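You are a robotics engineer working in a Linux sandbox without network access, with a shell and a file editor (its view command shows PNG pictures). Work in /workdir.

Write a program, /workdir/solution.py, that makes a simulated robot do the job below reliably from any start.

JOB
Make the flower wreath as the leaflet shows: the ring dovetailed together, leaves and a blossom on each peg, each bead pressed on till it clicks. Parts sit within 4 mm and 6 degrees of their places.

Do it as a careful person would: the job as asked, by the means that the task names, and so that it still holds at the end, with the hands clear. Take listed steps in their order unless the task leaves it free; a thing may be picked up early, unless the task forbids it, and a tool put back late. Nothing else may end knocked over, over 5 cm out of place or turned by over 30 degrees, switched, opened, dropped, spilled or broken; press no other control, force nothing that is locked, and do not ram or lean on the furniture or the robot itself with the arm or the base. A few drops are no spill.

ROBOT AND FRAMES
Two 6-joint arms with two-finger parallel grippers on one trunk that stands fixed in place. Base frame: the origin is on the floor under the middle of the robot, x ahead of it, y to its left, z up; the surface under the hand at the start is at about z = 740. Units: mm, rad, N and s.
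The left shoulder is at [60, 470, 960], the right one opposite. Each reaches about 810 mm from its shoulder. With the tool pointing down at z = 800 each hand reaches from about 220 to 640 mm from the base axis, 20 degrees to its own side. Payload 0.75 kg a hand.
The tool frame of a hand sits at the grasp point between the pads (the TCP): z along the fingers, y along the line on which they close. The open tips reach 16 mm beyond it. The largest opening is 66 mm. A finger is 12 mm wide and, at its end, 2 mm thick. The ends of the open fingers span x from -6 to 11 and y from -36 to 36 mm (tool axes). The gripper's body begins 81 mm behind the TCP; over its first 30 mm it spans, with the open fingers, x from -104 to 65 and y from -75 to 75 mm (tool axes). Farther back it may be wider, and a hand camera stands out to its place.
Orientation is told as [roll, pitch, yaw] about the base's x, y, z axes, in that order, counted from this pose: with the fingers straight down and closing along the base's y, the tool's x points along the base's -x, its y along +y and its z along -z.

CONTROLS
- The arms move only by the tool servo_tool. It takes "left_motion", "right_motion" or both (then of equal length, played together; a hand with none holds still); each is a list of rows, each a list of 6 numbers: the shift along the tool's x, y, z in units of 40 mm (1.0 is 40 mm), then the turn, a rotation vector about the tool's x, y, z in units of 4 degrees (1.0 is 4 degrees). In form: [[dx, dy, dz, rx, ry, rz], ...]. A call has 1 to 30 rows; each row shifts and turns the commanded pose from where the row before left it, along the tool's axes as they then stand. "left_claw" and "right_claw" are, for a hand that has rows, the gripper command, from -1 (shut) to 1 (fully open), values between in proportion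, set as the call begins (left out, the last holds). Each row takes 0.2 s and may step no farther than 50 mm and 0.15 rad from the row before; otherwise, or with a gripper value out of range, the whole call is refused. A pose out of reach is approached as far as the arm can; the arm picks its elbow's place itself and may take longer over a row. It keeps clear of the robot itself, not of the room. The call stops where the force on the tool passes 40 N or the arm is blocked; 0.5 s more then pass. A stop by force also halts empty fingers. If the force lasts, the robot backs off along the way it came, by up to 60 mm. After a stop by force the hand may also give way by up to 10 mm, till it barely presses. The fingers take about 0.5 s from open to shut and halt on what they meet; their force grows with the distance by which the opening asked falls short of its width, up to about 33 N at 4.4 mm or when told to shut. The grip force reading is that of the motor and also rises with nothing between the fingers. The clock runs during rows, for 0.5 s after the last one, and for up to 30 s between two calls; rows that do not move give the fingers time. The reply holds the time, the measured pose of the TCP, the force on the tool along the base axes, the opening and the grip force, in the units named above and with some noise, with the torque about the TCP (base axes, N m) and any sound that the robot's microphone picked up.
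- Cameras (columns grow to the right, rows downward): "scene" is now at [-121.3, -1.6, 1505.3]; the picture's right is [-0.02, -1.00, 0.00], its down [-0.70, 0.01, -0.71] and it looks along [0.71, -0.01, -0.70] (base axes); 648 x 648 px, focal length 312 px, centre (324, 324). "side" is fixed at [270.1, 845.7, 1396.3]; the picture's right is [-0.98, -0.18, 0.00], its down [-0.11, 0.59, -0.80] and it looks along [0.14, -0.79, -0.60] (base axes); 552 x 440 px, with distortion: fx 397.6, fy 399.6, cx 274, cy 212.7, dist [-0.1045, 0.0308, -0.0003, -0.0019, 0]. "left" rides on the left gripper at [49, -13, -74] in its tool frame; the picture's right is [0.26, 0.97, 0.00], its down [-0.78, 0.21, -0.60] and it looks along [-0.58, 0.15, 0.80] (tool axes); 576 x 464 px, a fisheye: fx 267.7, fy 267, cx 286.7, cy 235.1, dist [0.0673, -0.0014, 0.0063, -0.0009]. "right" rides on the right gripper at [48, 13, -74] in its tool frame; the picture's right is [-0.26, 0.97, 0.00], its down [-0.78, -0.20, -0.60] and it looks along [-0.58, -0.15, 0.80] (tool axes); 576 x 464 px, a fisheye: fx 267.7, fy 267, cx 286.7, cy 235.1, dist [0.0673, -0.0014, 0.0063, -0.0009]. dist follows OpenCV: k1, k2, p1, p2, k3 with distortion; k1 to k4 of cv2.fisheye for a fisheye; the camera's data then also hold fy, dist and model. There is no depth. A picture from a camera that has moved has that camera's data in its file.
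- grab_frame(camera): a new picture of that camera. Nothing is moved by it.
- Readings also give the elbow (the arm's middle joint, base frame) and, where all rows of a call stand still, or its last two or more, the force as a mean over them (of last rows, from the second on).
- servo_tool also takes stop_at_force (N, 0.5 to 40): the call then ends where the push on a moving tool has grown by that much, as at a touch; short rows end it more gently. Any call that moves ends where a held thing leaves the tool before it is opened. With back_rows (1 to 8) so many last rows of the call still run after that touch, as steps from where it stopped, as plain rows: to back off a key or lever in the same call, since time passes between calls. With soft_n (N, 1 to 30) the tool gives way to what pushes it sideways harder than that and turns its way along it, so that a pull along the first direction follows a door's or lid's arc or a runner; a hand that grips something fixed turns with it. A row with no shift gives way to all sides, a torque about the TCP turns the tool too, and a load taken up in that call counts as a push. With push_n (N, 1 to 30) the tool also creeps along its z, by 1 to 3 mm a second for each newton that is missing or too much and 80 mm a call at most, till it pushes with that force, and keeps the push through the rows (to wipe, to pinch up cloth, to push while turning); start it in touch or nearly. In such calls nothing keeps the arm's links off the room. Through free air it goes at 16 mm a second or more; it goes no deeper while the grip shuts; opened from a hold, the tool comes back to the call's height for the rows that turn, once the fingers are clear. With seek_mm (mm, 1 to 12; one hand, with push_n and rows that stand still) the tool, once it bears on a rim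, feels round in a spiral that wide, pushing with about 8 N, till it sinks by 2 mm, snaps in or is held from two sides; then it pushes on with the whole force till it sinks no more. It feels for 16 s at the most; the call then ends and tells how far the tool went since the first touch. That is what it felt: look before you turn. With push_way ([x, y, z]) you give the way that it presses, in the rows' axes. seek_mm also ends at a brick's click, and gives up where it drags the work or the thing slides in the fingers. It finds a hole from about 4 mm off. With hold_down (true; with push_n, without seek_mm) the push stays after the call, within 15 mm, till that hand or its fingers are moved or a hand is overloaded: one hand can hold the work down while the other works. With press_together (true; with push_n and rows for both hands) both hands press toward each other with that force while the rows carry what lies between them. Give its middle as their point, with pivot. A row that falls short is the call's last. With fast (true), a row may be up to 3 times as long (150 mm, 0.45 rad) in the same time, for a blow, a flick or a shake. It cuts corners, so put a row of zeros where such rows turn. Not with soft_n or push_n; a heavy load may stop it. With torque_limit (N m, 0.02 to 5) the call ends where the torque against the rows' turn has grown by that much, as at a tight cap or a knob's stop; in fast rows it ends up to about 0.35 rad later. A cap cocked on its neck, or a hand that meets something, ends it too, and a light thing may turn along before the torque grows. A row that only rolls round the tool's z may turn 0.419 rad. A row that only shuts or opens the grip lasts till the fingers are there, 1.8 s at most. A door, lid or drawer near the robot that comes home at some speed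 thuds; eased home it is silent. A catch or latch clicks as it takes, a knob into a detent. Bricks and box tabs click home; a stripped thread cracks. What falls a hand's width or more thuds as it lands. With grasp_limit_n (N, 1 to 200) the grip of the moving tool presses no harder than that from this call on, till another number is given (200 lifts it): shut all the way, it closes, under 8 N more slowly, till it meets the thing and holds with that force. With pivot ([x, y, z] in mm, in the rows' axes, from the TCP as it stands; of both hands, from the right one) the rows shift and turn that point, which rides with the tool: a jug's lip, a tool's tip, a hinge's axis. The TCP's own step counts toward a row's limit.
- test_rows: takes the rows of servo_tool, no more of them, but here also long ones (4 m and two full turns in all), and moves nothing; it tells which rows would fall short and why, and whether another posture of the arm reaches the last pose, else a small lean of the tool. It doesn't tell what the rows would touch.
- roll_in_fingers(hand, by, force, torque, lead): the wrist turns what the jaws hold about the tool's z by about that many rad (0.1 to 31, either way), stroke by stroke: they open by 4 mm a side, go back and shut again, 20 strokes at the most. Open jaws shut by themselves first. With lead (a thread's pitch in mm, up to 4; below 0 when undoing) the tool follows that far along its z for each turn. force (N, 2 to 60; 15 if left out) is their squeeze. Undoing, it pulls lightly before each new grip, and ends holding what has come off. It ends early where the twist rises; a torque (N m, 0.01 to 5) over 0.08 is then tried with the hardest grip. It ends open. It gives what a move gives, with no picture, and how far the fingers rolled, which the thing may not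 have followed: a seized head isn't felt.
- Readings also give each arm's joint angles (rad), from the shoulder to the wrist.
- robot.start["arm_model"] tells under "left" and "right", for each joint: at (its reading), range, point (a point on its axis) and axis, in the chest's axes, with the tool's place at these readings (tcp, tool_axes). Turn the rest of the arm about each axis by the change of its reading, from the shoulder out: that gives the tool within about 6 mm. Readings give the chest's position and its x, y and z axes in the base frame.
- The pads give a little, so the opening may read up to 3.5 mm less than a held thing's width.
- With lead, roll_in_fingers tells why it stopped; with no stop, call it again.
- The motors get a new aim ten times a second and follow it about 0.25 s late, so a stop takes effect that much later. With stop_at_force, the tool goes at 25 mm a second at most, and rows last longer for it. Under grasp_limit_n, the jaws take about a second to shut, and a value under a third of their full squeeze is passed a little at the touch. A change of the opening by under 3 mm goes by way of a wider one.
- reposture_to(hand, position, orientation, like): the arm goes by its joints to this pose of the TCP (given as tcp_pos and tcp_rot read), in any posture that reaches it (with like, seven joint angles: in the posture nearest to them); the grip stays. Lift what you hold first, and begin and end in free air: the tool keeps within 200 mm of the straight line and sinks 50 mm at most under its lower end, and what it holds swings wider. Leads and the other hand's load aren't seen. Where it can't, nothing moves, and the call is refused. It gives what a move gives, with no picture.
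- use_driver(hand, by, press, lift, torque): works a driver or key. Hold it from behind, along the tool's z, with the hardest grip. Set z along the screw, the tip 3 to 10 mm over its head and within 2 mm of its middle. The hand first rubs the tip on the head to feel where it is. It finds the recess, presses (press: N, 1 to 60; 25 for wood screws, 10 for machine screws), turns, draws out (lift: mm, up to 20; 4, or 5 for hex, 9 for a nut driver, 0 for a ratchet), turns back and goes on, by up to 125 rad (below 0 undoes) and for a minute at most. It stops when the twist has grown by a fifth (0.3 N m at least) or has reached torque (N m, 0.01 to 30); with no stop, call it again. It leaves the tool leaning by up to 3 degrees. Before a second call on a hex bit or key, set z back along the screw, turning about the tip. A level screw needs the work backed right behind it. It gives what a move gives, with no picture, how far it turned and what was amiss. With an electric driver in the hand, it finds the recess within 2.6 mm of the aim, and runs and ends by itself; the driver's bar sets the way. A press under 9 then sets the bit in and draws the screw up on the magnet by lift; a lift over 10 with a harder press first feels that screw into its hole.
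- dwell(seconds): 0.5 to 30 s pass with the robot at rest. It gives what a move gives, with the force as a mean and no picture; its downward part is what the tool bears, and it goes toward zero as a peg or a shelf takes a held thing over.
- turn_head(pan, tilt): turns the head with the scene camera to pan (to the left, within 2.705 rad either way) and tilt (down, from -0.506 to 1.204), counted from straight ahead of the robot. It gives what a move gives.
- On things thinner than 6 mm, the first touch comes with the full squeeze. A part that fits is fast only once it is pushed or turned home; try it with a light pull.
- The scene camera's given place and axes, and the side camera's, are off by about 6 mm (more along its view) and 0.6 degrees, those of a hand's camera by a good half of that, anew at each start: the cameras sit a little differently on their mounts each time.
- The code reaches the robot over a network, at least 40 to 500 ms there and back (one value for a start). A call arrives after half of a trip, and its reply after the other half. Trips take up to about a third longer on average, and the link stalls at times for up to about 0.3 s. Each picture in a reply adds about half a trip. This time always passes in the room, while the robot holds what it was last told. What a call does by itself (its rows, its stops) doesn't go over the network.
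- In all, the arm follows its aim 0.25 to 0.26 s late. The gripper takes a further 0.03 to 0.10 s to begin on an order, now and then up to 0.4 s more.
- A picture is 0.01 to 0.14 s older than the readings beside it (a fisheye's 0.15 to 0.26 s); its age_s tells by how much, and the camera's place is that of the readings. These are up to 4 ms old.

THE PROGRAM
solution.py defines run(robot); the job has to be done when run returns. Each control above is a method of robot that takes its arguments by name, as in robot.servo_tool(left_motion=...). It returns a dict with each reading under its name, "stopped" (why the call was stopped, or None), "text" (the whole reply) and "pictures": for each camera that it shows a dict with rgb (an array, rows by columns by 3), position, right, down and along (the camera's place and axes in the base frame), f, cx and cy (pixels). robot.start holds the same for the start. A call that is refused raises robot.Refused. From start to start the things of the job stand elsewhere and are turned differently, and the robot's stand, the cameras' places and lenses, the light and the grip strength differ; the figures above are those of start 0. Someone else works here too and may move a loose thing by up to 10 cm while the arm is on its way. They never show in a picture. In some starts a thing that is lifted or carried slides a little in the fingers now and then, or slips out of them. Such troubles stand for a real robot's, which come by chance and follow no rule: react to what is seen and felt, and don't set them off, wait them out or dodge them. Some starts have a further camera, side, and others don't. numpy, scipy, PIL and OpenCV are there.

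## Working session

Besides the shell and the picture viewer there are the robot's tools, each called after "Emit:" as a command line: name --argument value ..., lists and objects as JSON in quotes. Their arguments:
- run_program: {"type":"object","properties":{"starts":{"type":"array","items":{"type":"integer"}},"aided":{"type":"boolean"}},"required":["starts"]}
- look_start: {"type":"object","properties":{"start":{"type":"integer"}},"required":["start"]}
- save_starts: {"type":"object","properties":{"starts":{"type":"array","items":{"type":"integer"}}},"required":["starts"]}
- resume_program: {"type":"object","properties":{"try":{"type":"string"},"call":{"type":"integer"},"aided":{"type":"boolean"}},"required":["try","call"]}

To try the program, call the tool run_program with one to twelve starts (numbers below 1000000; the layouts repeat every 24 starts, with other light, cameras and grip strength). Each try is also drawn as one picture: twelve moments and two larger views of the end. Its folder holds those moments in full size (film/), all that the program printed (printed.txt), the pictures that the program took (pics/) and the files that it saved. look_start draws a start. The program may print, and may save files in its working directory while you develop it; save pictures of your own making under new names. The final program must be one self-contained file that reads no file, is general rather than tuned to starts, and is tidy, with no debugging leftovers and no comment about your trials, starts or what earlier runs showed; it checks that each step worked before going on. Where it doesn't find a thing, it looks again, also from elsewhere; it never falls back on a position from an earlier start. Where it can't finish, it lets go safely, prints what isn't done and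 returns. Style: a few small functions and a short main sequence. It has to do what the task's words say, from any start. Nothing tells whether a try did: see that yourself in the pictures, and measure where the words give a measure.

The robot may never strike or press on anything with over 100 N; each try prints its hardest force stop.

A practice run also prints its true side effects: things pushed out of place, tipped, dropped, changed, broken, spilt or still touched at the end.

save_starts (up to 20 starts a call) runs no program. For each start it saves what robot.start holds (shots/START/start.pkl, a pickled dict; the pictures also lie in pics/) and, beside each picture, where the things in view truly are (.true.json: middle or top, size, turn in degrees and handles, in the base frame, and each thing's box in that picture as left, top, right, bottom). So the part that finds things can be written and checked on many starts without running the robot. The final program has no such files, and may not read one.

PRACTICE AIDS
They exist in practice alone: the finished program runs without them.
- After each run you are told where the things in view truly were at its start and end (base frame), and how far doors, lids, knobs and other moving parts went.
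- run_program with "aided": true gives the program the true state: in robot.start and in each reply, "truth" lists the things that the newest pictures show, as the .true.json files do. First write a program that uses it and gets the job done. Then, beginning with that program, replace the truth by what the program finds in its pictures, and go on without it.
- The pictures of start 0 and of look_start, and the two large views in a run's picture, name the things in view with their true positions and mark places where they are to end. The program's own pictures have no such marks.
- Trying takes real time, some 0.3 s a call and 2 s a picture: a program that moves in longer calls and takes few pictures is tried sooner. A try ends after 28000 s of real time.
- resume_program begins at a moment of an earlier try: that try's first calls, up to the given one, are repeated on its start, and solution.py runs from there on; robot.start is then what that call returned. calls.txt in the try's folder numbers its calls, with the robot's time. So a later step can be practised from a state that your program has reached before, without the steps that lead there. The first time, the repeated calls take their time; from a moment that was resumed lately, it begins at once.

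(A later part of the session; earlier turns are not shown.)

```bash
cd /workdir && cat src/d_arms.py
```

```text
# --------------------------------------------------------------------------------- arms

UPPER_ARM, FOREARM, WRIST = np.array([59.55, 0, 300]), 300, 199.75
STRAIGHT = np.arctan2(UPPER_ARM[0], UPPER_ARM[2])
DOWN = np.diag([-1.0, 1, -1, 1])
TIPS = pose((4.3, 0, 15.55))
LOWEST, HIGHEST = np.array([(-1.5, -0.8, 0.42, -2.9, 0.35, -2.9), (1.5, 1.19, 2.7, 2.9, 2.1, 2.9)])
SPARE = np.array([0.3, 0.03, 0.12, 0.13, 0.08, 0.13])
LIMITS = LOWEST - SPARE, HIGHEST + SPARE
STIFFNESS = np.array([43, 265, 227, 78, 37, 10]) * 1e3  # N mm per rad
HOUSING_ENDS, BODY_FRONT = np.array([(-112, -28, -115), (-112, 28, -115), (75, 0, -90)]), 200


class Trouble(Exception):
    """A step did not work out."""


def chain(q):
    """The tool's pose, seen from the shoulder, at these joint angles."""
    return (about("z", q[0]) @ about("y", q[1]) @ pose(UPPER_ARM, (0, q[2], 0)) @ about("z", q[3])
            @ pose(FOREARM * UP, (0, q[4], 0)) @ pose(WRIST * UP, q[5] * UP))


def unchain(T):
    """The joint angles for one pose of the tool or for many."""
    x, y, z = (T[..., :3, 3] - WRIST * T[..., :3, 2]).T
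    upper = norm(UPPER_ARM)
    bend = np.arccos(np.clip((x * x + y * y + z * z - upper ** 2 - FOREARM ** 2) / (2 * upper * FOREARM), -1, 1))
    swing = np.arctan2(y, x)
    lean = np.arctan2(np.hypot(x, y), z) - np.arctan2(FOREARM * np.sin(bend), upper + FOREARM * np.cos(bend))
    along = at_height(polar(np.sin(lean + bend), swing), 0) + np.multiply.outer(np.cos(lean + bend), UP)
    across = at_height(polar(1, swing + pi / 2), 0)
    R = np.stack([np.cross(across, along), across, along], -2) @ T[..., :3, :3]
    return np.stack([swing, lean - STRAIGHT, bend + STRAIGHT, np.arctan2(R[..., 1, 2], R[..., 0, 2]),
                     tilt_of(R), np.arctan2(R[..., 2, 1], -R[..., 2, 0])], -1)


def loads(q):
    """The part of its greatest load that each joint bears."""
    _, shoulder, elbow, roll, wrist, _ = q.T
    out, up = np.sin(shoulder + elbow), np.cos(shoulder + elbow)
    return np.stack([0 * out, np.sin(shoulder + STRAIGHT), out, out * np.sin(roll) * np.sin(wrist),
                     out * np.cos(roll) * np.cos(wrist) + up * np.sin(wrist), 0 * out], -1)


def friction(q):
    """By how much the command leads each joint when that turns backward, and when forward."""
    middle = np.array([0, -16 - 16 * loads(q)[1], -4, -0.5, 0, 0])
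    play = np.array([2.9, 16 + 5 * loads(q)[1], 6, 2.3, 3.7, 3.4])
    return np.array([middle - play, middle + play]) / 1000


def both_fingers(points, opening):
    return [(points + (0, opening / 2, 0)) * (1, side, 1) for side in (1, -1)]


class Head:
    """The scene camera and the errors of its given pose."""

    def __init__(self, robot, belief):
        self.robot, self.errors, self.cast, self.read = robot, np.zeros(6), np.zeros(2), None
        belief.add(self, spread(6, 10, 0.7, 0.7))

    def correct(self, change):
        self.errors += change

    def eye(self):
        return stepped(self.read, self.errors)

    def slopes(self):
        return np.eye(6)

    def view(self):
        picture = self.robot.grab_frame(camera="scene")["pictures"]["scene"]
        self.read = camera_pose(picture)
        return View(picture, self.eye(), self.cast)


class Arm:
    """An arm with its camera. The hand's frame lies between the finger tips.

    The errors are six each of: joint offsets, sag, base pose, hand pose, and a rest that
    changes with the posture.
    """
    REST = spread(0.9, 0.9, 0.25, 0.25)
    DOUBT = np.diag(np.r_[[0.06 ** 2] * 6, [0.02 ** 2] * 6, np.diag(spread(5, 5, 0.5, 0.5)),
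                          np.diag(spread(1.5, 1.5, 0.4, 0.4)), np.diag(REST)])

    def __init__(self, robot, belief, side):
        self.robot, self.belief, self.side, self.sign = robot, belief, side, 1 if side == "left" else -1
        self.shoulder = pose((60, 470 * self.sign, 960))
        self.errors, self.cast, self.parked = np.zeros(30), np.zeros(2), False
        self.held, self.last_held, self.grasp_width = None, None, 0
        belief.add(self, self.DOUBT)
        tool, picture = self.tool_in(robot.start), robot.start["pictures"][side]
        self.mount = self.given_mount = inv(tool @ TIPS) @ camera_pose(picture)
        self.q = self.command = unchain(inv(self.shoulder) @ tool)
        self.trim, self.opening, self.mounts = np.zeros((2, 6)), robot.start[side + "_gripper_width"], []
        self.find_fingers(View(picture, self.eye(), self.cast))

    def call(self, control, **arguments):
        """Calls a control of the robot, and listens for the bead in hand snapping on or popping off."""
        try:
            reply = getattr(self.robot, control)(**arguments)
        except self.robot.Refused as refusal:
            raise Trouble(f"the {self.side} arm refuses: {refusal}") from None
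        for sound in re.findall("snap|click|pop", reply["text"].partition("heard:")[2]):
            if self.last_held and self.last_held.kind == "bead":
                self.last_held.clicked = sound != "pop"
        return reply

    def correct(self, change):
        self.errors += change

    def hand(self, q=None, errors=None):
        """The hand's true pose at these joint readings."""
        q = self.q if q is None else q
        offset, sag, base, tool, rest = (self.errors if errors is None else errors).reshape(5, 6)
        return stepped(stepped(self.shoulder, base) @ chain(q + offset + sag * loads(q)) @ TIPS, tool + rest)

    def joints_for(self, hands):
        offset, sag, base, tool, rest = self.errors.reshape(5, 6)
        q = unchain(inv(stepped(self.shoulder, base)) @ hands @ inv(stepped(TIPS, tool + rest))) - offset
        return q - sag * loads(q - sag * loads(q))

    def strain(self, hands):
        """How awkward these poses are for the arm; infinite where it does not reach."""
        q = self.joints_for(hands)
        q[:, 2] += min(0, self.errors[2] + self.errors[8] + 0.05)
        room = np.minimum(q - LOWEST, HIGHEST - q)
        nearness = np.exp(-room.clip(0) / (0.1, 0.05, 0.3, 0.15, 0.15, 0.15))
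        front = pose((350, 0, MAT)) @ DOWN
        as_read = self.shoulder @ chain(self.joints_for(front)) @ TIPS @ inv(front)
        clear = apply(as_read @ hands, HOUSING_ENDS)[..., 0].min(1) > BODY_FRONT
        costs = nearness @ (1, 2, 5, 1, 2, 1) + 30 * (room.min(1) < 0)
        return np.where(clear & (room > -0.7 * SPARE).all(1), costs, np.inf)

    def reaches(self, hand):
        q = self.joints_for(hand)
        return (np.clip(q, *LIMITS) == q).all()

    def eye(self):
        return self.hand() @ self.mount

    def slopes(self):
        """The camera's step for a unit of each error."""
        hand = self.hand()
        steps = [step_to(hand, self.hand(errors=self.errors + change)) for change in 1e-3 * np.eye(30)]
        return adjoint(inv(self.mount)) @ np.transpose(steps) * 1e3

    def learn_hand(self, step, covariance):
        """The hand truly lies about this step from where it is thought to be."""
        weight = inv(covariance)
        self.belief.learn(self.belief.rows((self, adjoint(self.mount) @ self.slopes())), weight, weight @ step)

    def tool_in(self, reply):
        roll, pitch, yaw = reply[self.side + "_tcp_rot"]
        return pose(reply[self.side + "_tcp_pos"], yaw * UP) @ about("y", pitch) @ about("x", roll) @ DOWN

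    def note(self, tool):
        """Takes in a new reading of the tool's pose."""
        q = unchain(inv(self.shoulder) @ tool)
        kept = np.exp(-norm(q - self.q) / 0.8)
        self.errors[24:] *= kept
        self.belief.fade(self.span[24:], kept, self.REST)
        self.q = q

    def view(self):
        return View(self.call("grab_frame", camera=self.side)["pictures"][self.side], self.eye(), self.cast)

    def hide_hand(self, view):
        view.blind[int(0.86 * len(view.blind)):] = 1
        for points in both_fingers(FINGER, self.opening) + both_fingers(KNUCKLE, self.opening):
            between = np.vstack([np.linspace(a, b, 6) for a, b in itertools.combinations(points, 2)])
            hull = cv2.convexHull(np.int32(view.pixels(between, self.hand())))
            cv2.fillPoly(view.blind, [hull], 1)
            cv2.polylines(view.blind, [hull], True, 1, 5)

    def find_fingers(self, view):
        """Measures how the camera sits on the hand, from both finger tips. Two pictures have to agree."""
        tips, hand = [Lump(points, "black") for points in both_fingers(TIP, self.opening)], view.T @ inv(self.given_mount)
        prior = adjoint(self.mount) @ spread(3, 6, 0.35, 0.35) @ adjoint(self.mount).T
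        guesses = [hand @ pose((x, y, 0)) for x in range(-12, 13, 3) for y in range(-12, 13, 3)]
        for _ in range(2):
            fit = best_fit(view, tips, hand, prior, (), guesses)
            if not fit.hits:
                return False
            guesses = [pose(far * unit(apply(fit.T, tip.points[0]) - view.T[:3, 3])) @ fit.T
                       for tip in tips for far in range(-18, 19, 3)]
        if any(Fit(view, [tip], fit.T, prior / 1e4).share < 0.4 for tip in tips):
            return False
        mount = inv(fit.T) @ view.T
        agreed = any(norm(step_to(mount, other)[:3]) < 0.7 for other in self.mounts)
        self.mounts.append(mount)
        self.mount = mount if agreed else self.mount
        return agreed

    def reposture(self, q):
        """Goes by the joints through free air. The commanded pose is known afresh after that."""
        tool = self.shoulder @ chain(q)
        R = tool @ DOWN
        angles = [np.arctan2(R[2, 1], R[2, 2]), -np.arcsin(R[2, 0]), yaw_of(R)]
        like = np.insert(q * (-self.sign, 1, 1, -self.sign, 1, -self.sign), 2, 0)
        self.call("reposture_to", hand=self.side, position=tool[:3, 3].tolist(),
                  orientation=np.array(angles).tolist(), like=like.tolist())
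        self.command = q
        self.send([q])

    def send(self, commands, opening=None):
        """Plays these commanded joint angles, one a row."""
        claw = {} if opening is None else {self.side + "_claw": float(np.clip(opening / 33 - 1, -1, 1))}
        self.parked = False
        for first in range(0, len(commands), 30):
            poses = [chain(q) for q in [self.command, *commands[first:first + 30]]]
            rows = [step_to(a, b) / np.repeat([40, radians(4)], 3) for a, b in zip(poses, poses[1:])]
            reply = self.call("servo_tool", **{self.side + "_motion": np.array(rows).tolist()}, **claw)
            self.command, self.opening = commands[:first + 30][-1], reply[self.side + "_gripper_width"]
            self.note(self.tool_in(reply))
            if reply["stopped"] or "out of reach" in reply["text"]:
                self.command = self.q
                raise Trouble(f"the {self.side} arm stopped: {reply['stopped'] or 'out of reach'}")

    def follow(self, path, opening=None, rest=2, free=True):
        """Goes through these joint readings, with the command ahead of each joint by its friction.

        What a move through free air falls short by goes into the friction's trim.
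        """
        rows, reached = [self.command], self.q
        for q in np.clip(path, *LIMITS):
            backward, forward = friction(q) + self.trim
            way = np.tanh((q - reached) / 0.0007)
            command = q + (forward + backward + way * (forward - backward)) / 2
            step = step_to(chain(rows[-1]), chain(command))
            count = 1 + int(max(norm(step[:3]) / 45, norm(step[3:]) / 0.135))
            rows.extend(np.linspace(rows[-1], command, count + 1)[1:])
            reached = np.clip(reached, command - forward, command - backward)
        self.send(rows[1:] + rows[-1:] * rest, opening)
        if free:
            self.trim += (0.15 + np.outer((-0.05, 0.05), way)) * (abs(way) > 0.9) * np.clip(q - self.q, -0.006, 0.006)
            self.trim -= 0.02 * (self.trim - self.trim.mean(0))

    def glide(self, hand, pace=15, **options):
        """Moves the hand in a straight line, by pace mm a row."""
        start, end = self.hand(), self.hand(np.clip(self.joints_for(hand), *LIMITS))
        if norm(step_to(end, hand)[:3]) > 10:
            raise Trouble(f"the {self.side} arm does not reach")
        step = step_to(start, hand)
        shares = np.linspace(0, 1, 2 + int(max(norm(step[:3]), 200 * norm(step[3:])) / pace))[1:]
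        self.follow([self.joints_for(stepped(start, step * share)) for share in shares], **options)

    def lead_per_newton(self):
        """How far each joint's command must lead for the hand to press straight down with 1 N."""
        levers = [self.hand(self.q + change)[2, 3] - self.hand()[2, 3] for change in 1e-3 * np.eye(6)]
        return -1e3 * np.array(levers) / STIFFNESS

    def relax(self):
        """Stops bearing down, without lifting."""
        self.glide(raised(self.hand(), -0.6), rest=1, free=False)

    def grip(self, opening):
        """Moves the fingers alone."""
        self.send([self.command] * 3, opening)
```

```bash
cd /workdir && cat dev/debug.py dev/lg.sh dev/ov.sh dev/sub.py; sh dev/lg.sh 26 75 - 800 960 | cut -c1-230
```

```text
import pickle as _pk, time as _time, traceback as _tb, zlib as _zl
np.set_printoptions(precision=1,suppress=True,linewidth=200)
_G=dict(clock=0,pic=0,calls=0,truth=None,snaps=[],moves=[],fits=[],world=None)
_out=open('log.txt','w');_print=print
def print(*a): str(a[0]).startswith('Mishap') or _print(*a,file=_out,flush=True)
def _say(*a): print('%4.0f'%_G['clock'],*a)
def _f(T): return '(%.1f %.1f %.1f y%.1f t%.1f)'%(*T[:3,3],np.degrees(yaw_of(T)),np.degrees(tilt_of(T)))
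def _s(s): return '[%.1f %.1f %.1f|%.1f %.1f %.1f]'%(*s[:3],*np.degrees(s[3:]))
def _name(t):
    w=_G['world'];return t.kind[:2]+str((w.of_kind(t.kind)+[t]).index(t))
class _Robot:
    def __init__(s,r): s.r=r;s.start=r.start;s.Refused=r.Refused
    def __getattr__(s,n):
        def call(**k):
            o=getattr(s.r,n)(**k);_G['calls']+=1;_G['clock']=o.get('clock',_G['clock']);_G['truth']=o.get('truth');_G['reply']=o
            if n=='grab_frame': _G['pic']+=1;_G['meta']={a:b for a,b in o['pictures'][k['camera']].items() if a!='rgb'}
            if _G['clock']>_CAP: raise RuntimeError('time cap')
            if o.get('stopped'): _say('STOPPED',o['stopped'])
            for l in o['text'].split('\n'):
                if (n!='grab_frame' or 'heard' in l) and not l.startswith(('left_','right_','clock','chest','head pan','left joints allow','right joints allow','stops so far')): _say('TEXT',l[:150])
            return o
        return call
def _state(w,P=True):
    return dict(P=_zl.compress(np.triu(w.belief.P).tobytes(),1) if P else None,n=len(w.belief.P),things=[(t.kind,t.T.copy(),t.holder.side if t.holder else None,getattr(t,'span',None),g,{k:(v.copy() if k=='misfits' else v) for k,v in vars(t).items() if k not in('T','solids','holder','span','views')}) for g in('boards','parts','fixtures') for t in getattr(w,g)],
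        cams=[{k:(v.copy() if hasattr(v,'copy') else v) for k,v in vars(a).items() if k not in('robot','belief','held','last_held')} for a in [w.head]+w.arms],middle=getattr(w,'middle',None),extra=dict(wreath={k:_name(t) for k,t in w.wreath.items()}))
def _wrap(owner,name,after=None,before=None):
    g=globals()
    if not owner and name not in g: return
    f=getattr(owner,name) if owner else g[name]
    def h(*a,**k):
        if before: before(*a,**k)
        r=f(*a,**k)
        if after: after(r,*a,**k)
        return r
    if owner: setattr(owner,name,h)
    else: g[name]=h
def _pre_study(w,cam,view,wanted=()): _G['pre']=_state(w);_G['t']=_time.process_time()
def _post_study(seen,w,cam,view,wanted=()):
    _G['snaps'].append(dict(pic=_G['pic'],meta=_G['meta'],cam=getattr(cam,'side','head'),pre=_G['pre'],post=_state(w,False),wanted=[_name(t) for t in wanted],seen=[_name(t) for t in seen],truth=_G['truth'],call=_G['calls']))
    _say(' look#%d'%_G['pic'],getattr(cam,'side','head')[0],' '.join(sorted(_name(t) for t in seen)),*['MISS '+_name(t) for t in wanted if t not in seen],'%.1fs'%(_time.process_time()-_G['t']))
_wrap(World,'study',_post_study,_pre_study)
_wrap(World,'__init__',lambda r,w,*a:_G.update(world=w))
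_wrap(World,'survey',lambda r,w,*a:_say('survey',r and _f(w.boards[0].T)))
_wrap(World,'discover',lambda r,w,*a:r and _G.get('planned') and _say('NEW',*[_name(t)+_f(t.T) for t in r]))
_wrap(None,'gather',lambda r,w,*a:_say('gathered, lacking',w.lacking()),lambda w,*a:_say('GATHER',w.lacking()))
_wrap(None,'strike_off',None,lambda w,t:_say('STRIKE',_name(t),_f(t.T)))
_wrap(World,'unsettle',None,lambda w,t,c:t in w.parts and (c[0,0]>50 or t in w.wreath.values()) and _say('  unsettle',_name(t),'%.0f'%c[0,0]**.5))
_wrap(Arm,'find_fingers',lambda r,a,v:_say('fingers',r,_s(step_to(a.given_mount,(a.mounts or [a.mount])[-1]))))
def _pre_follow(a,path,*x,**k): _G['mv']=dict(side=a.side,q0=a.q.copy(),c0=a.command.copy(),trim=a.trim.copy(),goal=path[-1].copy(),n=len(path),free=k.get('free',True),by=[f.name for f in _tb.extract_stack() if f.name not in('h','glide','_pre_follow')][-2:],t=_G['clock'])
def _post_follow(r,a,*x,**k):
    if _G.get('press') is not None: _say('  press',a.hand()[:3,3]-_G['press'][:3,3],np.degrees(step_to(_G['press'],a.hand())[3:]),'F',_G['reply'].get(a.side+'_ft_force'),'w',a.opening)
    _G['moves'].append(dict(_G['mv'],q=a.q.copy(),c=a.command.copy(),force=_G['reply'].get(a.side+'_ft_force'),moment=_G['reply'].get(a.side+'_moment')))
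_wrap(Arm,'follow',_post_follow,_pre_follow)
_wrap(Arm,'grip',lambda r,a,o:_say(' grip %.1f -> %.1f'%(o,a.opening)))
_wrap(None,'plan_ring',lambda r,w:_G.update(planned=1) or _say('ring',_f(r[0]),r[1],'errors',[np.degrees(a.errors[:6]) for a in w.arms]))
_wrap(None,'grasp',None,lambda w,m:_say('PICK call',_G['calls'],_name(m.thing),m.arm.side,'cost %.1f w%.0f'%(m.cost,m.width),_f(m.thing.T),'lean %.0f'%np.degrees(np.arcsin((m.thing.T@m.grasp)[2,0])),'at',m.grasp[:3,3],'to',_f(m.goal)))
def _pre_line(*a,**k): _G['c']=_G['calls']
_wrap(None,'line_up',lambda r,a,h,t,p=((0,0,0),),*x,**k:_say(' line_up','n',_G['calls']-_G['c'],'off %.2f %.1f'%offset(a.hand(),h,p),r[:2,3]),_pre_line)
_wrap(None,'sink',lambda r,a,h,*x,**k:_say(' sink n',_G['calls']-_G['c'],'off %.2f %.1f'%offset(a.hand(),h)),_pre_line)
_wrap(None,'advance',None,lambda w,kind,k,b:_G.get('step')!=(kind,k) and (_G.update(step=(kind,k)) or _say('STEP',kind,k)))
_MAXT=14
def _trouble(s,t):
    Exception.__init__(s,t);_say('TROUBLE',t[:110],[f.name for f in _tb.extract_stack() if f.name not in('h','run','attempt','<module>','_trouble','main','_run_module_as_main','_run_code')][-5:]);_G['troubles']=_G.get('troubles',0)+1;_G['eng']=_G['press']=None
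    if _G['troubles']>_MAXT: raise RuntimeError('too many troubles')
Trouble.__init__=_trouble
_wrap(None,'engage',lambda *a,**k:(_G.update(eng=None),_say(' ENGAGED')),lambda w,a,fs:_G.update(eng=(a,fs)))
def _post_look(r,w,arm,*x):
    if _G.get('eng') and arm.held:
        a,fs=_G['eng'];_say('   rel',*[_s(np.r_[(apply(D,f.points)-f.points).mean(0),step_to(np.eye(4),D)[3:]]) for f in fs for D in [inv(f.seat(0))@a.held.pose]],'j3 %.2f'%a.q[2])
_wrap(World,'look',_post_look)
def _post_go(r,w,arm,goal):
    t=_G['go'];ring=w.ring();c=[(norm(s[:3]),k,s) for k,g in ring.items() if g is not t for sp in spins(t.kind) for S in ([round_ring(pi/3),round_ring(-pi/3)] if t.kind=='segment' else [SEATS[t.kind]]) for s in [step_to(g.T@S@sp,t.T)] if abs(s[5])<pi/len(spins(t.kind))+.01 and norm(s[:3])<20]
    _say('PUT',_name(t),_f(t.T),*['%d%s'%(k,_s(s)) for _,k,s in c])
_wrap(None,'let_go',_post_go,lambda w,a,g:_G.update(go=a.held,eng=None))
def _post_bead(r,w,b,c,v): _G.get('planned') and _say(' bead',_name(b),r,_f(b.T),*['%.2f'%(m[0]-m[1:].min()) for m in b.misfits])
_wrap(World,'measure_bead',_post_bead)
def _pre_level(w,t,z,*a):
    if _G.get('planned'): _say(' level',_name(t),'%.1f t%.1f'%(t.at[2]-z,np.degrees(tilt_of(t.T))))
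_wrap(World,'level',None,_pre_level)
_wrap(None,'press_home',lambda r,w,a:_G.update(press=None) or _say('PRESSED',a.held.clicked,_f(a.held.pose)),lambda w,a:_G.update(press=a.hand()) or _say('PRESS call',_G['calls'],_f(a.held.pose)))
_wrap(None,'straighten',None,lambda w,t,k:_say('STRAIGHTEN',_name(t)))
_wrap(None,'report',lambda r,w:_say('FINAL',*['%s%d %.1f %.1f %.0f;'%(kind[:2],k,m[0],m[1],np.degrees(m[2])) for (kind,k),t in w.wreath.items() if len(w.ring())>1 for m in [misfit(t,seat_of(w.ring(),kind,k))] if kind!='bead' and (m[0]>1.8 or abs(m[1])>1.8 or m[2]>.04)]))
_wrap(None,'find_again',None,lambda w,t:_say('SEEK',_name(t),_f(t.T)))
_wrap(None,'tip_over',lambda r,w,a,g:_say('TIPPED',_name(_G['go']),_f(_G['go'].T),_G['go'].face_down),lambda w,a,g:_G.update(go=a.held))
_CAP=2300
_run=run
def run(robot):
    try: _run(_Robot(robot))
    except Exception: print(_tb.format_exc()[-900 if 'time cap' not in _tb.format_exc() and 'many troub' not in _tb.format_exc() else -20:])
    _say('END calls',_G['calls'],'pics',_G['pic'],'cpu %.0f'%_time.process_time())
    _pk.dump(dict(snaps=_G['snaps'],moves=_G['moves'],npic=_G['pic']),open('log.pkl','wb'))
#!/bin/bash
# lg.sh RUN START [b|-] [t0] [t1]
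f=/workdir/runs/$(printf %03d $1)_start$2/log.txt
g() { sed "s/'_run_module_as_main', //;s/'_run_code', //" $f | awk -v a=${1:-0} -v b=${2:-99999} '($1+0>=a && $1+0<=b) || $1+0==0' | cut -c1-150; }
if [ "$3" = b ]; then g $4 $5 | grep -v "look#[0-9]* [lrh] [a-z0-9 ]* [0-9.]*s$\|line_up\|sink n\|grip \| rel \|STEP\|ENGAGED\| level \|fingers True\|  press \|unsettle"
else g $4 $5 | grep -v "look#[0-9]* [lrh] [a-z0-9 ]* [0-9.]*s$"; fi
#!/bin/bash
for d in $(ls -d /workdir/runs/$(printf %03d $1)_start* | sort -V); do echo "== ${d##*start}"; grep "TROUBLE\|Error\|END\|FINAL .\|Not done\|STRAIGHT\|STRIKE\|TIPPED" $d/log.txt | sed 's/the \(left\|right\) arm stopped: stopped in row [0-9]* ([a-z]* hand)://; s/; the commanded pose[^[]*/ /; s/TROUBLE *//; s/, .follow., .send.//; s/.build., .advance., //' | tr -d "'" | cut -c1-130 | head -${2:-16}; done
def sub(f,a,b):
    import glob
    f=glob.glob('/workdir/src/'+f+'*.py')[0] if len(f)==1 else '/workdir/'+f
    s=open(f).read();assert s.count(a)==1,(f,s.count(a),a);open(f,'w').write(s.replace(a,b))
def redef(f,name,new):
    """replaces a def (top level or method) by new text"""
    import glob,ast
    f=glob.glob('/workdir/src/'+f+'*.py')[0];L=open(f).read().split('\n')
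    n=[x for x in ast.walk(ast.parse('\n'.join(L))) if isinstance(x,(ast.FunctionDef,ast.ClassDef)) and x.name==name];assert len(n)==1,(name,len(n))
    a,b=n[0].lineno-1,n[0].end_lineno
    if not new.strip():
        while b<len(L) and not L[b].strip(): b+=1
    L[a:b]=new.strip('\n').split('\n') if new.strip() else [];open(f,'w').write('\n'.join(L).rstrip('\n')+'\n')
   0 fingers False [-4.2 1.8 -3.2|-0.1 0.1 -0.2]
   0 fingers False [0.0 -0.7 0.2|0.1 0.1 0.3]
 813  line_up n 4 off 0.17 0.4 [-0.  -0.1]
 815  sink n 1 off 1.78 0.5
 815    rel [-0.3 -1.7 15.6|-0.8 -0.1 0.3] j3 1.33
 815  ENGAGED
 819  line_up n 2 off 0.37 2.5 [0.1 0. ]
 820  sink n 1 off 1.12 1.2
 824  grip 30.4 -> 29.9
 827  level le1 1.0 t0.2
 827 PUT le1 (391.7 -76.5 753.3 y140.4 t0.0) 5[-0.6 -0.5 0.4|0.0 0.0 0.4]
 827 STEP blue 1
 827 PICK call 410 bl0 right cost 2.9 w50 (360.3 -352.5 760.1 y43.1 t0.0) lean 37 at [-2.1  3.3  0.6] to (546.4 -20.3 757.0 y-82.6 t0.0)
 839  line_up n 1 off 0.72 1.6 [0. 0.]
 841  sink n 1 off 0.83 -0.1
 843  grip 0.0 -> 49.7
 858  line_up n 3 off 0.14 2.4 [0.7 0.5]
 862  sink n 2 off 1.90 7.0
 862   unsettle le2 2
 862   unsettle bl0 10
 862    rel [0.4 1.2 10.3|13.5 -1.4 0.3] j3 0.90
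 862  ENGAGED
 862 TROUBLE the right arm does not reach ['handle', 'thread', 'settle', 'line_up', 'glide']
 891  line_up n 9 off 1.08 16.2 [-1. -6.]
 894 STOPPED stopped in row 5 (right hand): the force on the tool passed its limit at 40 N (the readings are from after the stop); the commanded pose 
 894 TEXT stopped in row 5 (right hand): the force on the tool passed its limit at 40 N (the readings are from after the stop); the commanded pose is 
 894 TROUBLE the right arm stopped: stopped in row 5 (right hand): the force on the tool passed its limit at 40 N (the read ['set_down', 'sink', 'glid
 918  line_up n 9 off 2.88 16.6 [-3.5 -3.7]
 920 STOPPED stopped in row 4 (right hand): the force on the tool passed its limit at 43 N (the readings are from after the stop); the commanded pose 
 920 TEXT stopped in row 4 (right hand): the force on the tool passed its limit at 43 N (the readings are from after the stop); the commanded pose is 
 920 TROUBLE the right arm stopped: stopped in row 4 (right hand): the force on the tool passed its limit at 43 N (the read ['set_down', 'sink', 'glid
 929 STOPPED stopped in row 4 (right hand): the force on the tool passed its limit at 40 N (the readings are from after the stop); the commanded pose 
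 929 TEXT stopped in row 4 (right hand): the force on the tool passed its limit at 40 N (the readings are from after the stop); the commanded pose is 
 929 TROUBLE the right arm stopped: stopped in row 4 (right hand): the force on the tool passed its limit at 40 N (the read ['recover', 'set_down', 'g
 931  grip 24.6 -> 24.7
 936 SEEK bl0 (392.4 -203.3 773.3 y-12.3 t0.4)
 936 GATHER {'blue'}
 940 NEW bl1(398.0 -197.8 768.6 y55.6 t12.7)
 940 gathered, lacking set()
 940 PICK call 474 bl0 right cost 2.8 w50 (513.9 -433.9 760.1 y22.8 t0.0) lean 37 at [-3.8 -1.   0.6] to (538.8 -19.7 757.0 y-153.1 t0.0)
 955  line_up n 3 off 1.54 0.5 [ 0.4 -1. ]
 956  sink n 1 off 0.73 -8.0
 959  grip 0.0 -> 49.5
: too many troubles
```

```bash
cd /workdir && cat src/f_plan.py
```

```text
# ----------------------------------------------------------------------------- planning

# Where a part can be held: a frame whose x runs from finger to finger, the width there, and a penalty.
HOLDS = {
    "bow": [(raised(round_ring(radians(angle)), 3), 42, abs(angle) / 30) for angle in (-12, 12, -22, 22)],
    "segment": [(raised(round_ring(radians(angle)), 3), 42, abs(angle) / 30) for angle in (0, -11, 11, -22, 22)]
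               + [(pose((0, 0, 16), k * pi / 4 * UP), 6, 20) for k in range(4)],
    "leaf": [(about("z", pi / 2), 20.4, 0)] + [(pose((x, 0, 0), pi / 2 * UP), 44.5, 0.7) for x in (-27, 27)],
    "bead": [(pose((0, 0, -2.5), (k + 4) * pi / 8 * UP), 16, 0) for k in range(8)],
}
LEANS = {**{lean: 4 * (lean - 0.15) ** 2 for lean in radians([-42, -32, -22, -11, 0, 11, 21, 30, 37])},
         radians(-46): 10, radians(43): 8}
ROLLS = (0, -0.1, 0.1, -0.22, 0.22, -0.4, 0.4)
FINGER_GAP = 4.5
DETOUR = 9.0
Move = collections.namedtuple("Move", "cost arm thing grasp width goal")


def blossom_holds(lean, lying):
    """On its stand a blossom is best held by a petal and the notch opposite.

    Lying flat it may be squeezed out that way, so fingers that lean toward its middle take it by two notches.
    """
    at, penalty = ((-7.6, 0, 0), 2 * (lean < 0)) if abs(lean) > 0.5 else ((-12.5, 0, -1.3), 3)
    holds = [(pose((2.5, 0, lean ** 2 - 1.3)), 50, 6 * lying), (pose(at, pi / 2 * UP), 50, penalty + 5 * (not lying)),
             (pose((5.9, 0, -1.3), pi / 2 * UP), 54, 8 + 6 * lying)]
    return [(spin @ hold, width, penalty) for hold, width, penalty in holds for spin in spins("pink")]


def grasps(thing, T, ground, roll=0.0):
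    """All grasps of a thing that lies at T: the hand's poses in its frame, the widths and the penalties.

    The hand leans about the line between the fingers, and rolls so that one of them is the higher.
    What has to be straightened is best held by its middle.
    """
    frame, holds, found = np.eye(4), HOLDS.get(thing.kind), []
    if thing.kind == "bead" and tilt_of(T) > 0.8:
        frame, holds = about("y", -tilt_of(T)), holds[:1] + [(hold, width, 25) for hold, width, _ in holds[1:]]
    for side, lean in itertools.product((-1, 1), LEANS):
        for hold, width, penalty in holds or blossom_holds(side * lean, T[2, 3] < ground + 6):
            slant, skew = np.sin(lean), abs(roll) * width / 2
            corner = max(hold[2, 3] - 2.5 * abs(slant), min(2, ground - T[2, 3]) + 0.5 + 2 * skew)
            ahead = slant * (7 if corner > -1.6 else 5) * (thing.kind in SYMMETRY)
            tips = pose((-ahead, 0, corner + 5 * abs(slant) - skew - hold[2, 3]), (roll, 0, 0))
            penalty += np.inf if roll and corner > thing.solids[0].high - 1.3 else LEANS[lean] + 30 * abs(roll)
            penalty += (thing.nudges > 0) * norm(hold[:2, 3]) / 8
            found.append((frame @ hold @ about("z", side * pi / 2) @ tips @ about("y", lean) @ DOWN, width, penalty))
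    return [np.array(column) for column in zip(*found)]


def hand_points(width):
    """Points on all that the fingers sweep as they shut on this width, and round the gripper's body."""
    finger = np.array([(x, y, -back) for back in (0, 4, 9, 15, 22, 30, 40, 55, 70)
                       for x in np.linspace(-5 - back / 3, 5 + back / 4, 4)
                       for y in (back / 10, FINGER_GAP + 1.7 + 0.45 * back)])
    body = [(x, y, z) for x, z, half in ((-112, -112, 30), (-90, -114, 30), (-35, -90, 80), (25, -90, 80),
                                         (60, -72, 30), (75, -86, 30)) for y in np.arange(-half, half + 1, 10)]
    return np.vstack(both_fingers(finger, width) + [body])


def clearance(world, points, things):
    """For each row of points, how near it comes to the table or one of the things. Height counts more."""
    room = 3 * (points[..., 2] - TABLE).min(1)
    low, high = points.min(1), points.max(1)
    for thing in things:
        near = norm(np.clip(thing.at, low, high) - thing.at, axis=1) < thing.size + 15
        if near.any():
            local = apply(inv(thing.T), points[near])
            for solid in thing.solids:
                distance = np.maximum(solid.beside(local), 3 * (local[..., 2] - solid.high))
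                room[near] = np.minimum(room[near], distance.min(1))
    return room


def effort(world, arm, thing, hands, widths, among=True):
    """What it costs to hold the thing with each of these hand poses; infinite where that cannot be done."""
    shape, hands = hands.shape[:-2], hands.reshape(-1, 4, 4)
    cost, widths = arm.strain(hands), np.broadcast_to(widths, shape).ravel()
    others = [other for other in world.boards + world.fixtures + world.parts if other is not thing]
    for width in set(widths[np.isfinite(cost)]) if among else ():
        alike = np.flatnonzero(np.isfinite(cost) & (widths == width))
        for some in np.array_split(alike, 1 + len(alike) // 1000):
            room = clearance(world, apply(hands[some], hand_points(width)), others)
            cost[some] += np.where(room > -5, 4 * np.exp(-room.clip(-5) / 1.2) + 30 * (room < -1), np.inf)
    return cost.reshape(shape)


def blindness(world, thing, goals, hands):
    """For each goal and grasp of a segment, how badly the camera would show the joints to be made."""
    costs = np.zeros((len(goals), len(hands)))
    ring = [segment.at for segment in world.ring().values() if thing.solids[0] is BOARD and segment is not thing]
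    ahead = {way: apply(inv(hands), joint(way))[..., 0].mean(1) for way in (-1, 1)}
    for cost, goal in zip(costs, goals if ring else ()):
        ways = [way for way in (-1, 1) if norm(ring - (goal @ round_ring(way * pi / 3))[:3, 3], axis=1).min() < 12]
        if len(ways) == 1:
            cost += np.interp(ahead[ways[0]], (-30, -5, 5, 35, 52, 62), (14, 7, 0, 0.5, 4.5, 14))
        elif ways:
            cost += np.interp(np.maximum(*ahead.values()), (10, 28, 40, 52, 62), (8, 0, 0.5, 2.5, 14))
    return costs


def put_effort(world, arm, thing, turned, hands, widths, among):
    """What it costs to put the thing down, for each goal, each of its like turns and each grasp."""
    return (1.5 * effort(world, arm, thing, raised(turned, 2)[:, :, None] @ hands, widths, among)
            + blindness(world, thing, turned[:, 0], hands)[:, None])


def like_turns(thing, goals):
    """For each goal the poses that are as good."""
    places = np.array([pose(goal[:3, 3]) for goal in goals])[:, None]
    return places @ spins(thing.kind) @ inv(places) @ np.array(goals)[:, None]


def direct_moves(world, thing, goals, among=True, exact=False):
    """For each goal the cheapest way to carry the thing there in one grasp, or, unless exact, to a like turn.

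    With among the hand keeps clear of what lies about the goals now. Each failure varies the choice.
    """
    leaves = [leaf for leaf in world.of_kind("leaf") if leaf.at[2] < thing.at[2] - 2]
    ground = world.ground(thing.at[None], leaves)[0]
    hands, (widths, *_), penalties = map(np.array, zip(*(grasps(thing, thing.T, ground, roll) for roll in ROLLS)))
    penalties += min(thing.failures, 3) * np.random.default_rng(thing.failures).uniform(-1, 1, len(widths))
    picks = [penalties + effort(world, arm, thing, thing.T @ hands, widths) for arm in world.arms]
    turned = like_turns(thing, goals)[:, :1 if exact else None]
    costs = np.full((len(goals), 2, turned.shape[1], len(widths)), np.inf)
    for side, (arm, pick) in enumerate(zip(world.arms, np.min(picks, axis=1))):
        good = np.isfinite(pick)
        if good.any():
            costs[:, side][..., good] = pick[good] + put_effort(world, arm, thing, turned, hands[0, good], widths[good], among)
    best = [np.unravel_index(cost.argmin(), cost.shape) for cost in costs]
    return [Move(cost.min(), world.arms[side], thing, hands[picks[side][:, k].argmin(), k], widths[k], goal[spin])
            for cost, goal, (side, spin, k) in zip(costs, turned, best)]


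def free_spots(world, thing, for_long=False):
    """Level poses on the mat or a tray with room round the thing; for_long, clear of the ring's place too."""
    places = at_height(grid((326, -400), (660, 600), 22).reshape(-1, 2), TABLE)
    places[:, 2] = world.ground(places) - thing.solids[0].low
    yaws = np.arange(0, 2 * pi / len(spins(thing.kind)) - 0.01, pi / 6)
    spots = np.array([pose(at, yaw * UP) for at in places for yaw in yaws])
    rim = thing.solids[0].rim[::5]
    points = apply(spots, at_height(np.vstack([disc(24), rim + 12 * unit(rim), rim / 2]), thing.solids[0].low))
    step = world.ground(points) - points[..., 2]
    others = [other for other in world.boards + world.fixtures + world.parts if other is not thing]
    good = (step[:, :16].min(1) > -1) & (step.max(1) < 1) & (points[:, 0, 2] > TABLE + 1)
    if for_long:
        good &= abs(norm(points[..., :2] - world.middle, axis=-1) - RING).min(1) > 38
    return spots[good][clearance(world, points[good] + 5 * UP, others) > 6]


def move_aside(world, thing, goals, for_long=False):
    """The cheapest move to a free spot from which the thing can go on to one of the goals."""
    spots = free_spots(world, thing, for_long)
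    if thing.upset:
        return (turn_blossom if thing.face_down else turn_bead)(world, thing, spots[::1 + len(spots) // 40])
    hands, widths, penalties = grasps(thing, np.eye(4), thing.solids[0].low)
    ends = {arm: penalties + put_effort(world, arm, thing, like_turns(thing, goals), hands, widths, not for_long).min((0, 1))
            for arm in world.arms}
    for among in (False, True):
        onward = [(ends[arm] + effort(world, arm, thing, spots[:, None] @ hands, widths, among)).min(1) for arm in ends]
        moves = direct_moves(world, thing, spots, among)
        order = np.argsort(np.min(onward, axis=0).clip(0, 3 * DETOUR) + [move.cost / 2 for move in moves])
        spots = spots[order[:24]]
    return moves[order[0]]


def turn_bead(world, bead, spots):
    """The move that brings a tipped bead as near to upright as one grasp allows."""
    moves = [move for tilt in (0.1, 0.3, 0.5, pi / 2, 2) if tilt < tilt_of(bead.T) + 0.3
             for move in direct_moves(world, bead, raised(spots, bead_height(tilt) - bead_height(0)) @ about("y", tilt))]
    return min(moves, key=lambda move: move.cost + 15 * tilt_of(move.goal))


def turn_blossom(world, blossom, spots):
    """The move that holds a face-down blossom on edge, well inside the table, leaning so that it falls on its back."""
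    goals = [raised(spot, 48) @ about("x", radians(110)) @ about("z", turn)
             for spot in spots for turn in radians(range(18, 360, 36))]
    return min(direct_moves(world, blossom, goals),
               key=lambda move: move.cost + 10 * abs((move.goal @ move.grasp)[2, 1]) + abs(move.goal[0, 3] - 480) / 30)


def direct_costs(world, things, goals):
    """A table of what it costs to bring each thing to each goal; a detour is the dearest way."""
    return np.reshape([min(move.cost, DETOUR) for thing in things for move in direct_moves(world, thing, goals, False)],
                      (-1, len(goals)))


def choose(world, things, goals, blockers):
    """The one of these like things that should go to the first goal, when the others go to the other goals."""
    costs = direct_costs(world, things, goals)
    costs[:, 0] += [norm(thing.at[:2] - world.middle) / 200 + thing.failures ** 2 - 6 * (thing in blockers) - 1000
                    for thing in things]
    return things[linear_sum_assignment(costs.T)[1][0]]


def nearest_spot(world, arm):
    """A free spot for what the arm holds, which it reaches with little effort."""
    thing = arm.held
    lie = about("y", tilt_of(thing.pose) * (thing.upset and thing.kind == "bead"))
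    spots = like_turns(thing, free_spots(world, thing) @ lie).reshape(-1, 4, 4)
    costs = arm.strain(spots @ inv(thing.T)) + norm(spots[:, :3, 3] - thing.at, axis=1) / 100
    some = np.argsort(costs)[:100]
    return spots[some[np.argmin(costs[some] + effort(world, arm, thing, raised(spots[some], 2) @ inv(thing.T), arm.grasp_width))]]


def plan_ring(world):
    """The bow's pose that leaves the least awkward work, and the number of the place to fill last."""
    mat = world.of_kind("mat")[0]
    world.middle = apply(mat.T, (-40, np.clip(-mat.at[1], -8, 8), 0))[:2]
    places = [pose((*world.middle, MAT), radians(10 * k) * UP) @ pose((RING, 0, 0)) for k in range(36)]
    total = np.zeros(36)
    for kind in SETS:
        costs = direct_costs(world, world.of_kind(kind), [place @ SEATS[kind] for place in places])
        for turn in range(36):
            table = costs[:, (turn + 6 * np.array(PLACES[kind])) % 36]
            total[turn] += table[linear_sum_assignment(table)].sum()
    bow = places[total.argmin()]
    hands, _, penalties = grasps(Thing("segment", pose()), pose(), 0)
    return bow, min(PLACES["segment"], key=lambda k: (
        penalties + world.arms[0].strain(bow @ round_ring(k * pi / 3) @ hands)).min())


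def gap_in(ring, k):
    """The pose that the neighbours ask of segment number k."""
    poses = [ring[(k + way) % 6].T @ round_ring(-way * pi / 3) for way in (-1, 1) if (k + way) % 6 in ring]
    return flat(stepped(poses[0], step_to(poses[0], poses[-1]) / 2), MAT)


def seat_of(ring, kind, k):
    """The pose that the ring asks of the part of this kind at place number k."""
    return gap_in(ring, k) if LAYERS[kind] == 0 else flat(ring[k].T, MAT) @ SEATS[kind]


def nearest_seat(ring, thing, k):
    """Of the like turns of the thing's seat at place number k, the one nearest to how it lies."""
    seats = seat_of(ring, thing.kind, k) @ spins(thing.kind)
    return seats[np.argmax(seats[:, :3, 0] @ thing.pose[:3, 0])]


def misfit(thing, seat):
    """How far the thing lies beside the seat and above it, and how far it is turned from it."""
    off, period = inv(seat) @ thing.pose, 2 * pi / len(spins(thing.kind))
    return norm(off[:2, 3]), off[2, 3], abs((yaw_of(off) + period / 2) % period - period / 2)


def sits(thing, seat):
    """Whether the thing rests in this place, and a bead only once it has clicked."""
    beside, above, twist = misfit(thing, seat)
    if thing.kind == "bead":
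        return thing.clicked and beside < 30
    level = tilt_of(thing.pose) < 0.09 and (LAYERS[thing.kind] or abs(thing.pose[2, 1]) < 0.045)
    return beside < 3.5 and abs(above) < 2.9 and twist < 0.08 and level and not thing.face_down


def in_place(world, thing, k):
    """Whether the thing sits where it belongs at place number k. The bow alone just lies level on the ring's line."""
    ring = world.ring()
    if LAYERS[thing.kind]:
        return sits(thing, seat_of(ring, thing.kind, k))
    beside = [j % 6 for j in (k - 1, k + 1) if j % 6 in ring]
    if thing.kind == "bow" and not beside:
        return sits(thing, flat(thing.T, MAT)) and norm(apply(thing.T, (-RING, 0, 0))[:2] - world.middle) < 20
    joined = [sits(thing, gap_in({j: ring[j]}, k)) for j in beside]
    return any(joined) and (k in ring or all(joined))


def in_the_way(world, kind, goal, things):
    """Those of the things that lie on this place or where the fingers need room."""
    solid = SHAPES[kind][0]
    points = apply(flat(goal, MAT), at_height(np.vstack([solid.widened(10), solid.rim, solid.rim / 2]), 2))[None]
    return [thing for thing in things if clearance(world, points, [thing])[0] < 7]
```

```bash
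cd /workdir && awk '$1>=826 && $1<=940' runs/026_start75/log.txt | grep look; cat dev/mont.py; ls runs/026_start75/pics/*.png | sort -V | grep -v '/000' | awk '{print NR, $0}' | sed -n '108,125p'
```

```text
 827  look#87 r bo0 le0 le1 le3 le4 ma0 se1 se2 se3 se4 tr1 0.3s
 834  look#88 r bl0 pi0 tr1 0.1s
 836  look#89 r bl0 pi0 pu0 tr1 0.1s
 851  look#90 r bl0 bo0 le0 le2 le3 le4 ma0 se0 se2 se3 se4 tr0 0.3s
 853  look#91 r bl0 bo0 le0 le2 le3 le4 ma0 se0 se2 se3 se4 0.3s
 862  look#92 r bl0 bo0 le0 le2 le3 le4 ma0 se2 se3 se4 0.7s
 872  look#93 r bl0 bo0 le1 ma0 se1 tr1 0.2s
 901  look#94 r bl0 bo0 le1 ma0 se1 tr1 0.2s
 926  look#95 r bl0 bo0 le1 ma0 se1 tr1 0.2s
 940  look#96 r bl0 bl1 bo0 le0 le1 ma0 pi0 pu0 se1 se2 tr1 0.6s
import sys,cv2,numpy as np
def mont(ims,cols,out,sc=1):
    ims=[cv2.resize(i,None,fx=sc,fy=sc,interpolation=cv2.INTER_CUBIC if sc>1 else cv2.INTER_AREA) if sc!=1 else i for i in ims]
    h=max(i.shape[0] for i in ims);w=max(i.shape[1] for i in ims)
    rows=(len(ims)+cols-1)//cols
    M=np.zeros((rows*h,cols*w,3),np.uint8)
    for k,i in enumerate(ims): M[k//cols*h:k//cols*h+i.shape[0],k%cols*w:k%cols*w+i.shape[1]]=i
    cv2.imwrite(out,M)
if __name__=='__main__':
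    cols=int(sys.argv[1]);sc=float(sys.argv[2]);ims=[]
    for f in sys.argv[3:]:
        i=cv2.imread(f); cv2.putText(i,f.split('/')[-1][:-4],(5,20),0,.6,(0,255,255),2); ims.append(i)
    mont(ims,cols,'/workdir/tmp/m.png',sc)
108 runs/026_start75/pics/592_right.png
109 runs/026_start75/pics/595_right.png
110 runs/026_start75/pics/605_right.png
111 runs/026_start75/pics/607_right.png
112 runs/026_start75/pics/612_right.png
113 runs/026_start75/pics/615_right.png
114 runs/026_start75/pics/620_right.png
115 runs/026_start75/pics/622_right.png
116 runs/026_start75/pics/624_right.png
117 runs/026_start75/pics/629_right.png
118 runs/026_start75/pics/631_right.png
119 runs/026_start75/pics/636_right.png
120 runs/026_start75/pics/638_right.png
121 runs/026_start75/pics/640_right.png
122 runs/026_start75/pics/646_right.png
123 runs/026_start75/pics/648_right.png
124 runs/026_start75/pics/650_right.png
125 runs/026_start75/pics/655_right.png
```

```bash
cd /workdir && rm -f tmp/m.png && python3 dev/mont.py 3 0.9 $(ls runs/026_start75/pics/*.png | sort -V | grep -v '/000' | sed -n '90,95p')
```

```text
(no output)
```

View /workdir/tmp/m.png

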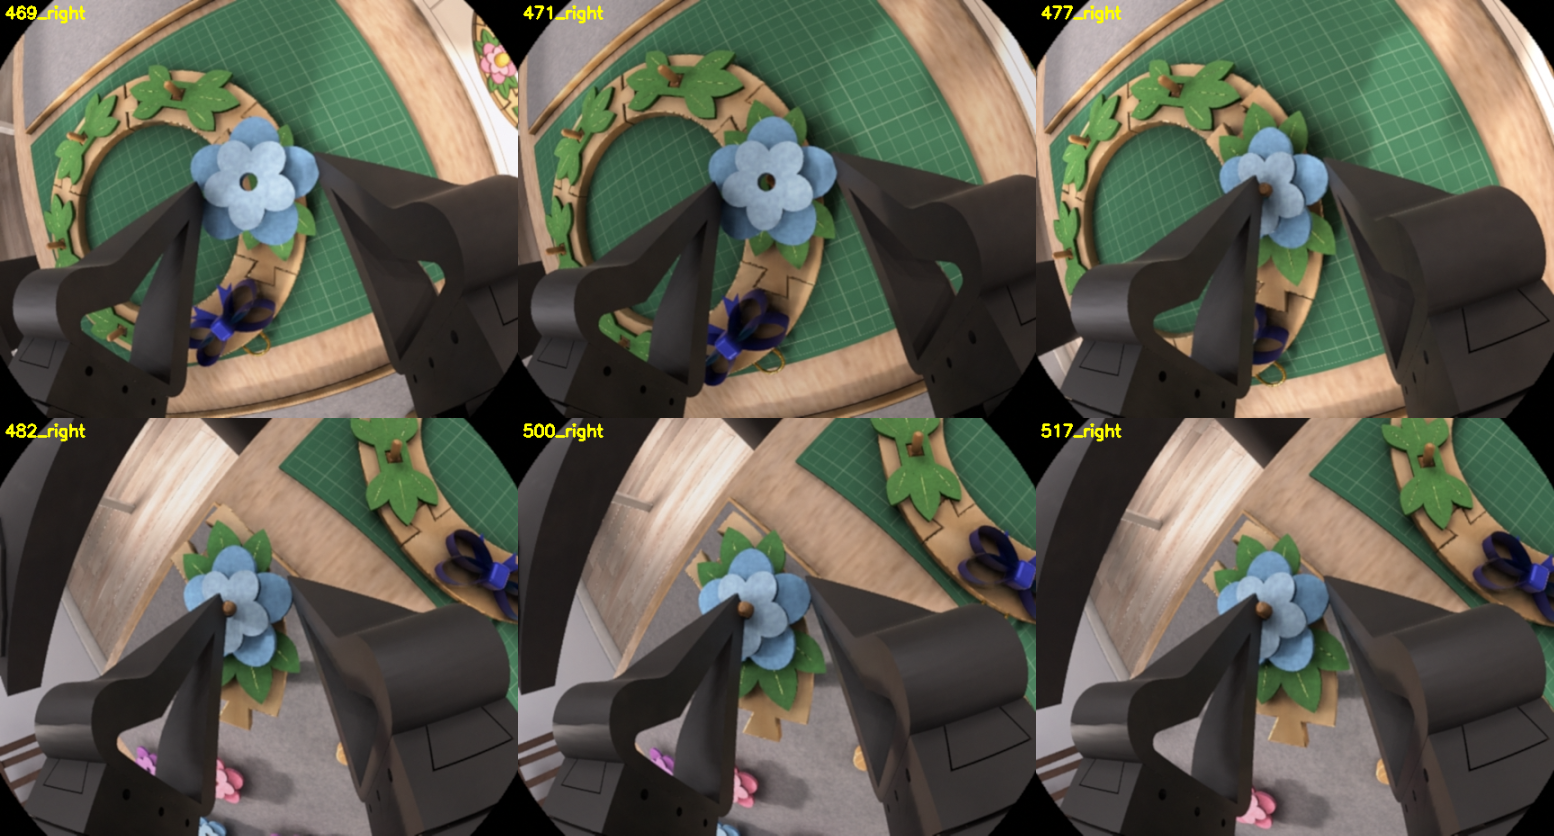

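```bash
cd /workdir && awk '$1>=470 && $1<=600' runs/026_start73/log.txt | cut -c1-170; rm -f tmp/m.png && python3 dev/mont.py 3 0.9 $(ls runs/026_start73/pics/*.png | sort -V | grep -v '/000' | sed -n '62,67p')
```

```text
 476  look#56 l be0 bo0 ma0 se0 se2 se3 se4 0.2s
 478  look#57 l bo0 ma0 se0 se2 se3 se4 0.3s
 481  line_up n 2 off 0.21 1.8 [0. 0.]
 483  sink n 1 off 0.66 0.0
 483  look#58 l bo0 ma0 se0 se2 se3 se4 0.3s
 483    rel [-0.5 -0.7 9.1|3.4 0.5 -0.1] [-2.9 2.3 10.0|-4.5 0.5 -0.6] j3 1.31
 485  look#59 l bo0 ma0 se0 se2 se3 se4 0.2s
 485    rel [-0.2 -1.2 15.1|0.5 0.2 -0.0] [-2.5 3.4 20.7|-7.4 0.2 -0.4] j3 1.26
 494  line_up n 7 off 0.35 -0.1 [-0.7  0.2]
 497  sink n 2 off 1.30 0.2
 497  look#60 l bo0 ma0 se0 se2 se3 se4 0.3s
 497    rel [-1.2 0.1 10.8|4.3 0.4 0.6] [-2.8 3.0 9.9|-3.5 0.4 -0.1] j3 1.25
 499  look#61 l bo0 ma0 se0 se2 se4 0.3s
 499    rel [-0.4 -1.0 15.2|0.2 -0.2 0.2] [-2.7 3.3 21.3|-7.7 -0.2 -0.5] j3 1.19
 502  line_up n 2 off 0.19 0.5 [0. 0.]
 504  sink n 1 off 1.19 0.1
 504  look#62 l bo0 ma0 se0 se2 se4 0.3s
 504    rel [-0.3 -1.4 6.3|0.8 -1.5 -0.0] [-2.9 0.8 11.3|-3.1 -1.5 -0.7] j3 1.20
 508  line_up n 3 off 0.42 0.6 [-0.4  0.7]
 510  sink n 1 off 0.60 -0.5
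 510  look#63 l bo0 ma0 se0 se2 se4 0.3s
 510    rel [1.8 -1.3 2.8|-1.3 -0.9 0.9] [-0.5 -0.5 4.9|-1.3 -0.9 0.6] j3 1.25
 510  ENGAGED
 515  sink n 3 off 1.90 1.9
 519  grip 52.0 -> 52.1
 522  look#64 l be0 bo0 ma0 se0 se2 se3 MISS se4 0.4s
 522 TROUBLE the segment does not show where it was ['handle', 'dovetail', 'let_go', 'expect', 'miss']
 526 SEEK se4 (355.5 79.7 745.2 y160.1 t0.9)
 526 GATHER {'segment'}
 532 NEW se4(513.1 -23.4 740.5 y-45.6 t0.8)
 532  look#65 l be1 be2 bo0 le1 ma0 se0 se1 se2 se3 se4 tr0 tr1 0.7s
 532 gathered, lacking set()
 532 PICK call 279 se4 left cost 23.2 w6 (513.1 -23.4 740.5 y-45.6 t0.8) lean 37 at [ 0.   0.  17.5] to (502.0 370.0 750.0 y-60.0 t0.0)
 540  look#66 l bl0 bo0 le0 le1 le2 le3 ma0 se0 se1 se3 tr1 MISS se4 0.5s
 540 TROUBLE the segment does not show where it was ['handle', 'grasp', 'confirm', 'expect', 'miss']
 544 SEEK se4 (512.6 -23.0 740.3 y-45.7 t0.8)
 544 GATHER {'segment'}
 547 NEW se4(409.2 -40.4 744.0 y-111.6 t1.4)
 547  look#67 l bo0 le0 le1 le2 le3 ma0 se0 se1 se3 se4 tr1 1.0s
 547 gathered, lacking set()
 547 PICK call 286 se4 left cost 21.2 w6 (409.2 -40.4 744.0 y-111.6 t1.4) lean 21 at [ 0.   0.  16.9] to (480.0 260.0 750.0 y-30.0 t0.0)
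 567  look#68 l bl0 bo0 le0 le1 le2 ma0 pi0 se0 se1 se2 se3 tr1 MISS se4 0.5s
 567 TROUBLE the segment does not show where it was ['handle', 'grasp', 'confirm', 'expect', 'miss']
 572 SEEK se4 (409.2 -40.1 744.0 y-111.6 t1.4)
 572 GATHER {'segment'}
 588  look#69 l bo0 le0 le1 le2 le3 ma0 se0 se1 se2 se3 tr1 1.0s
```

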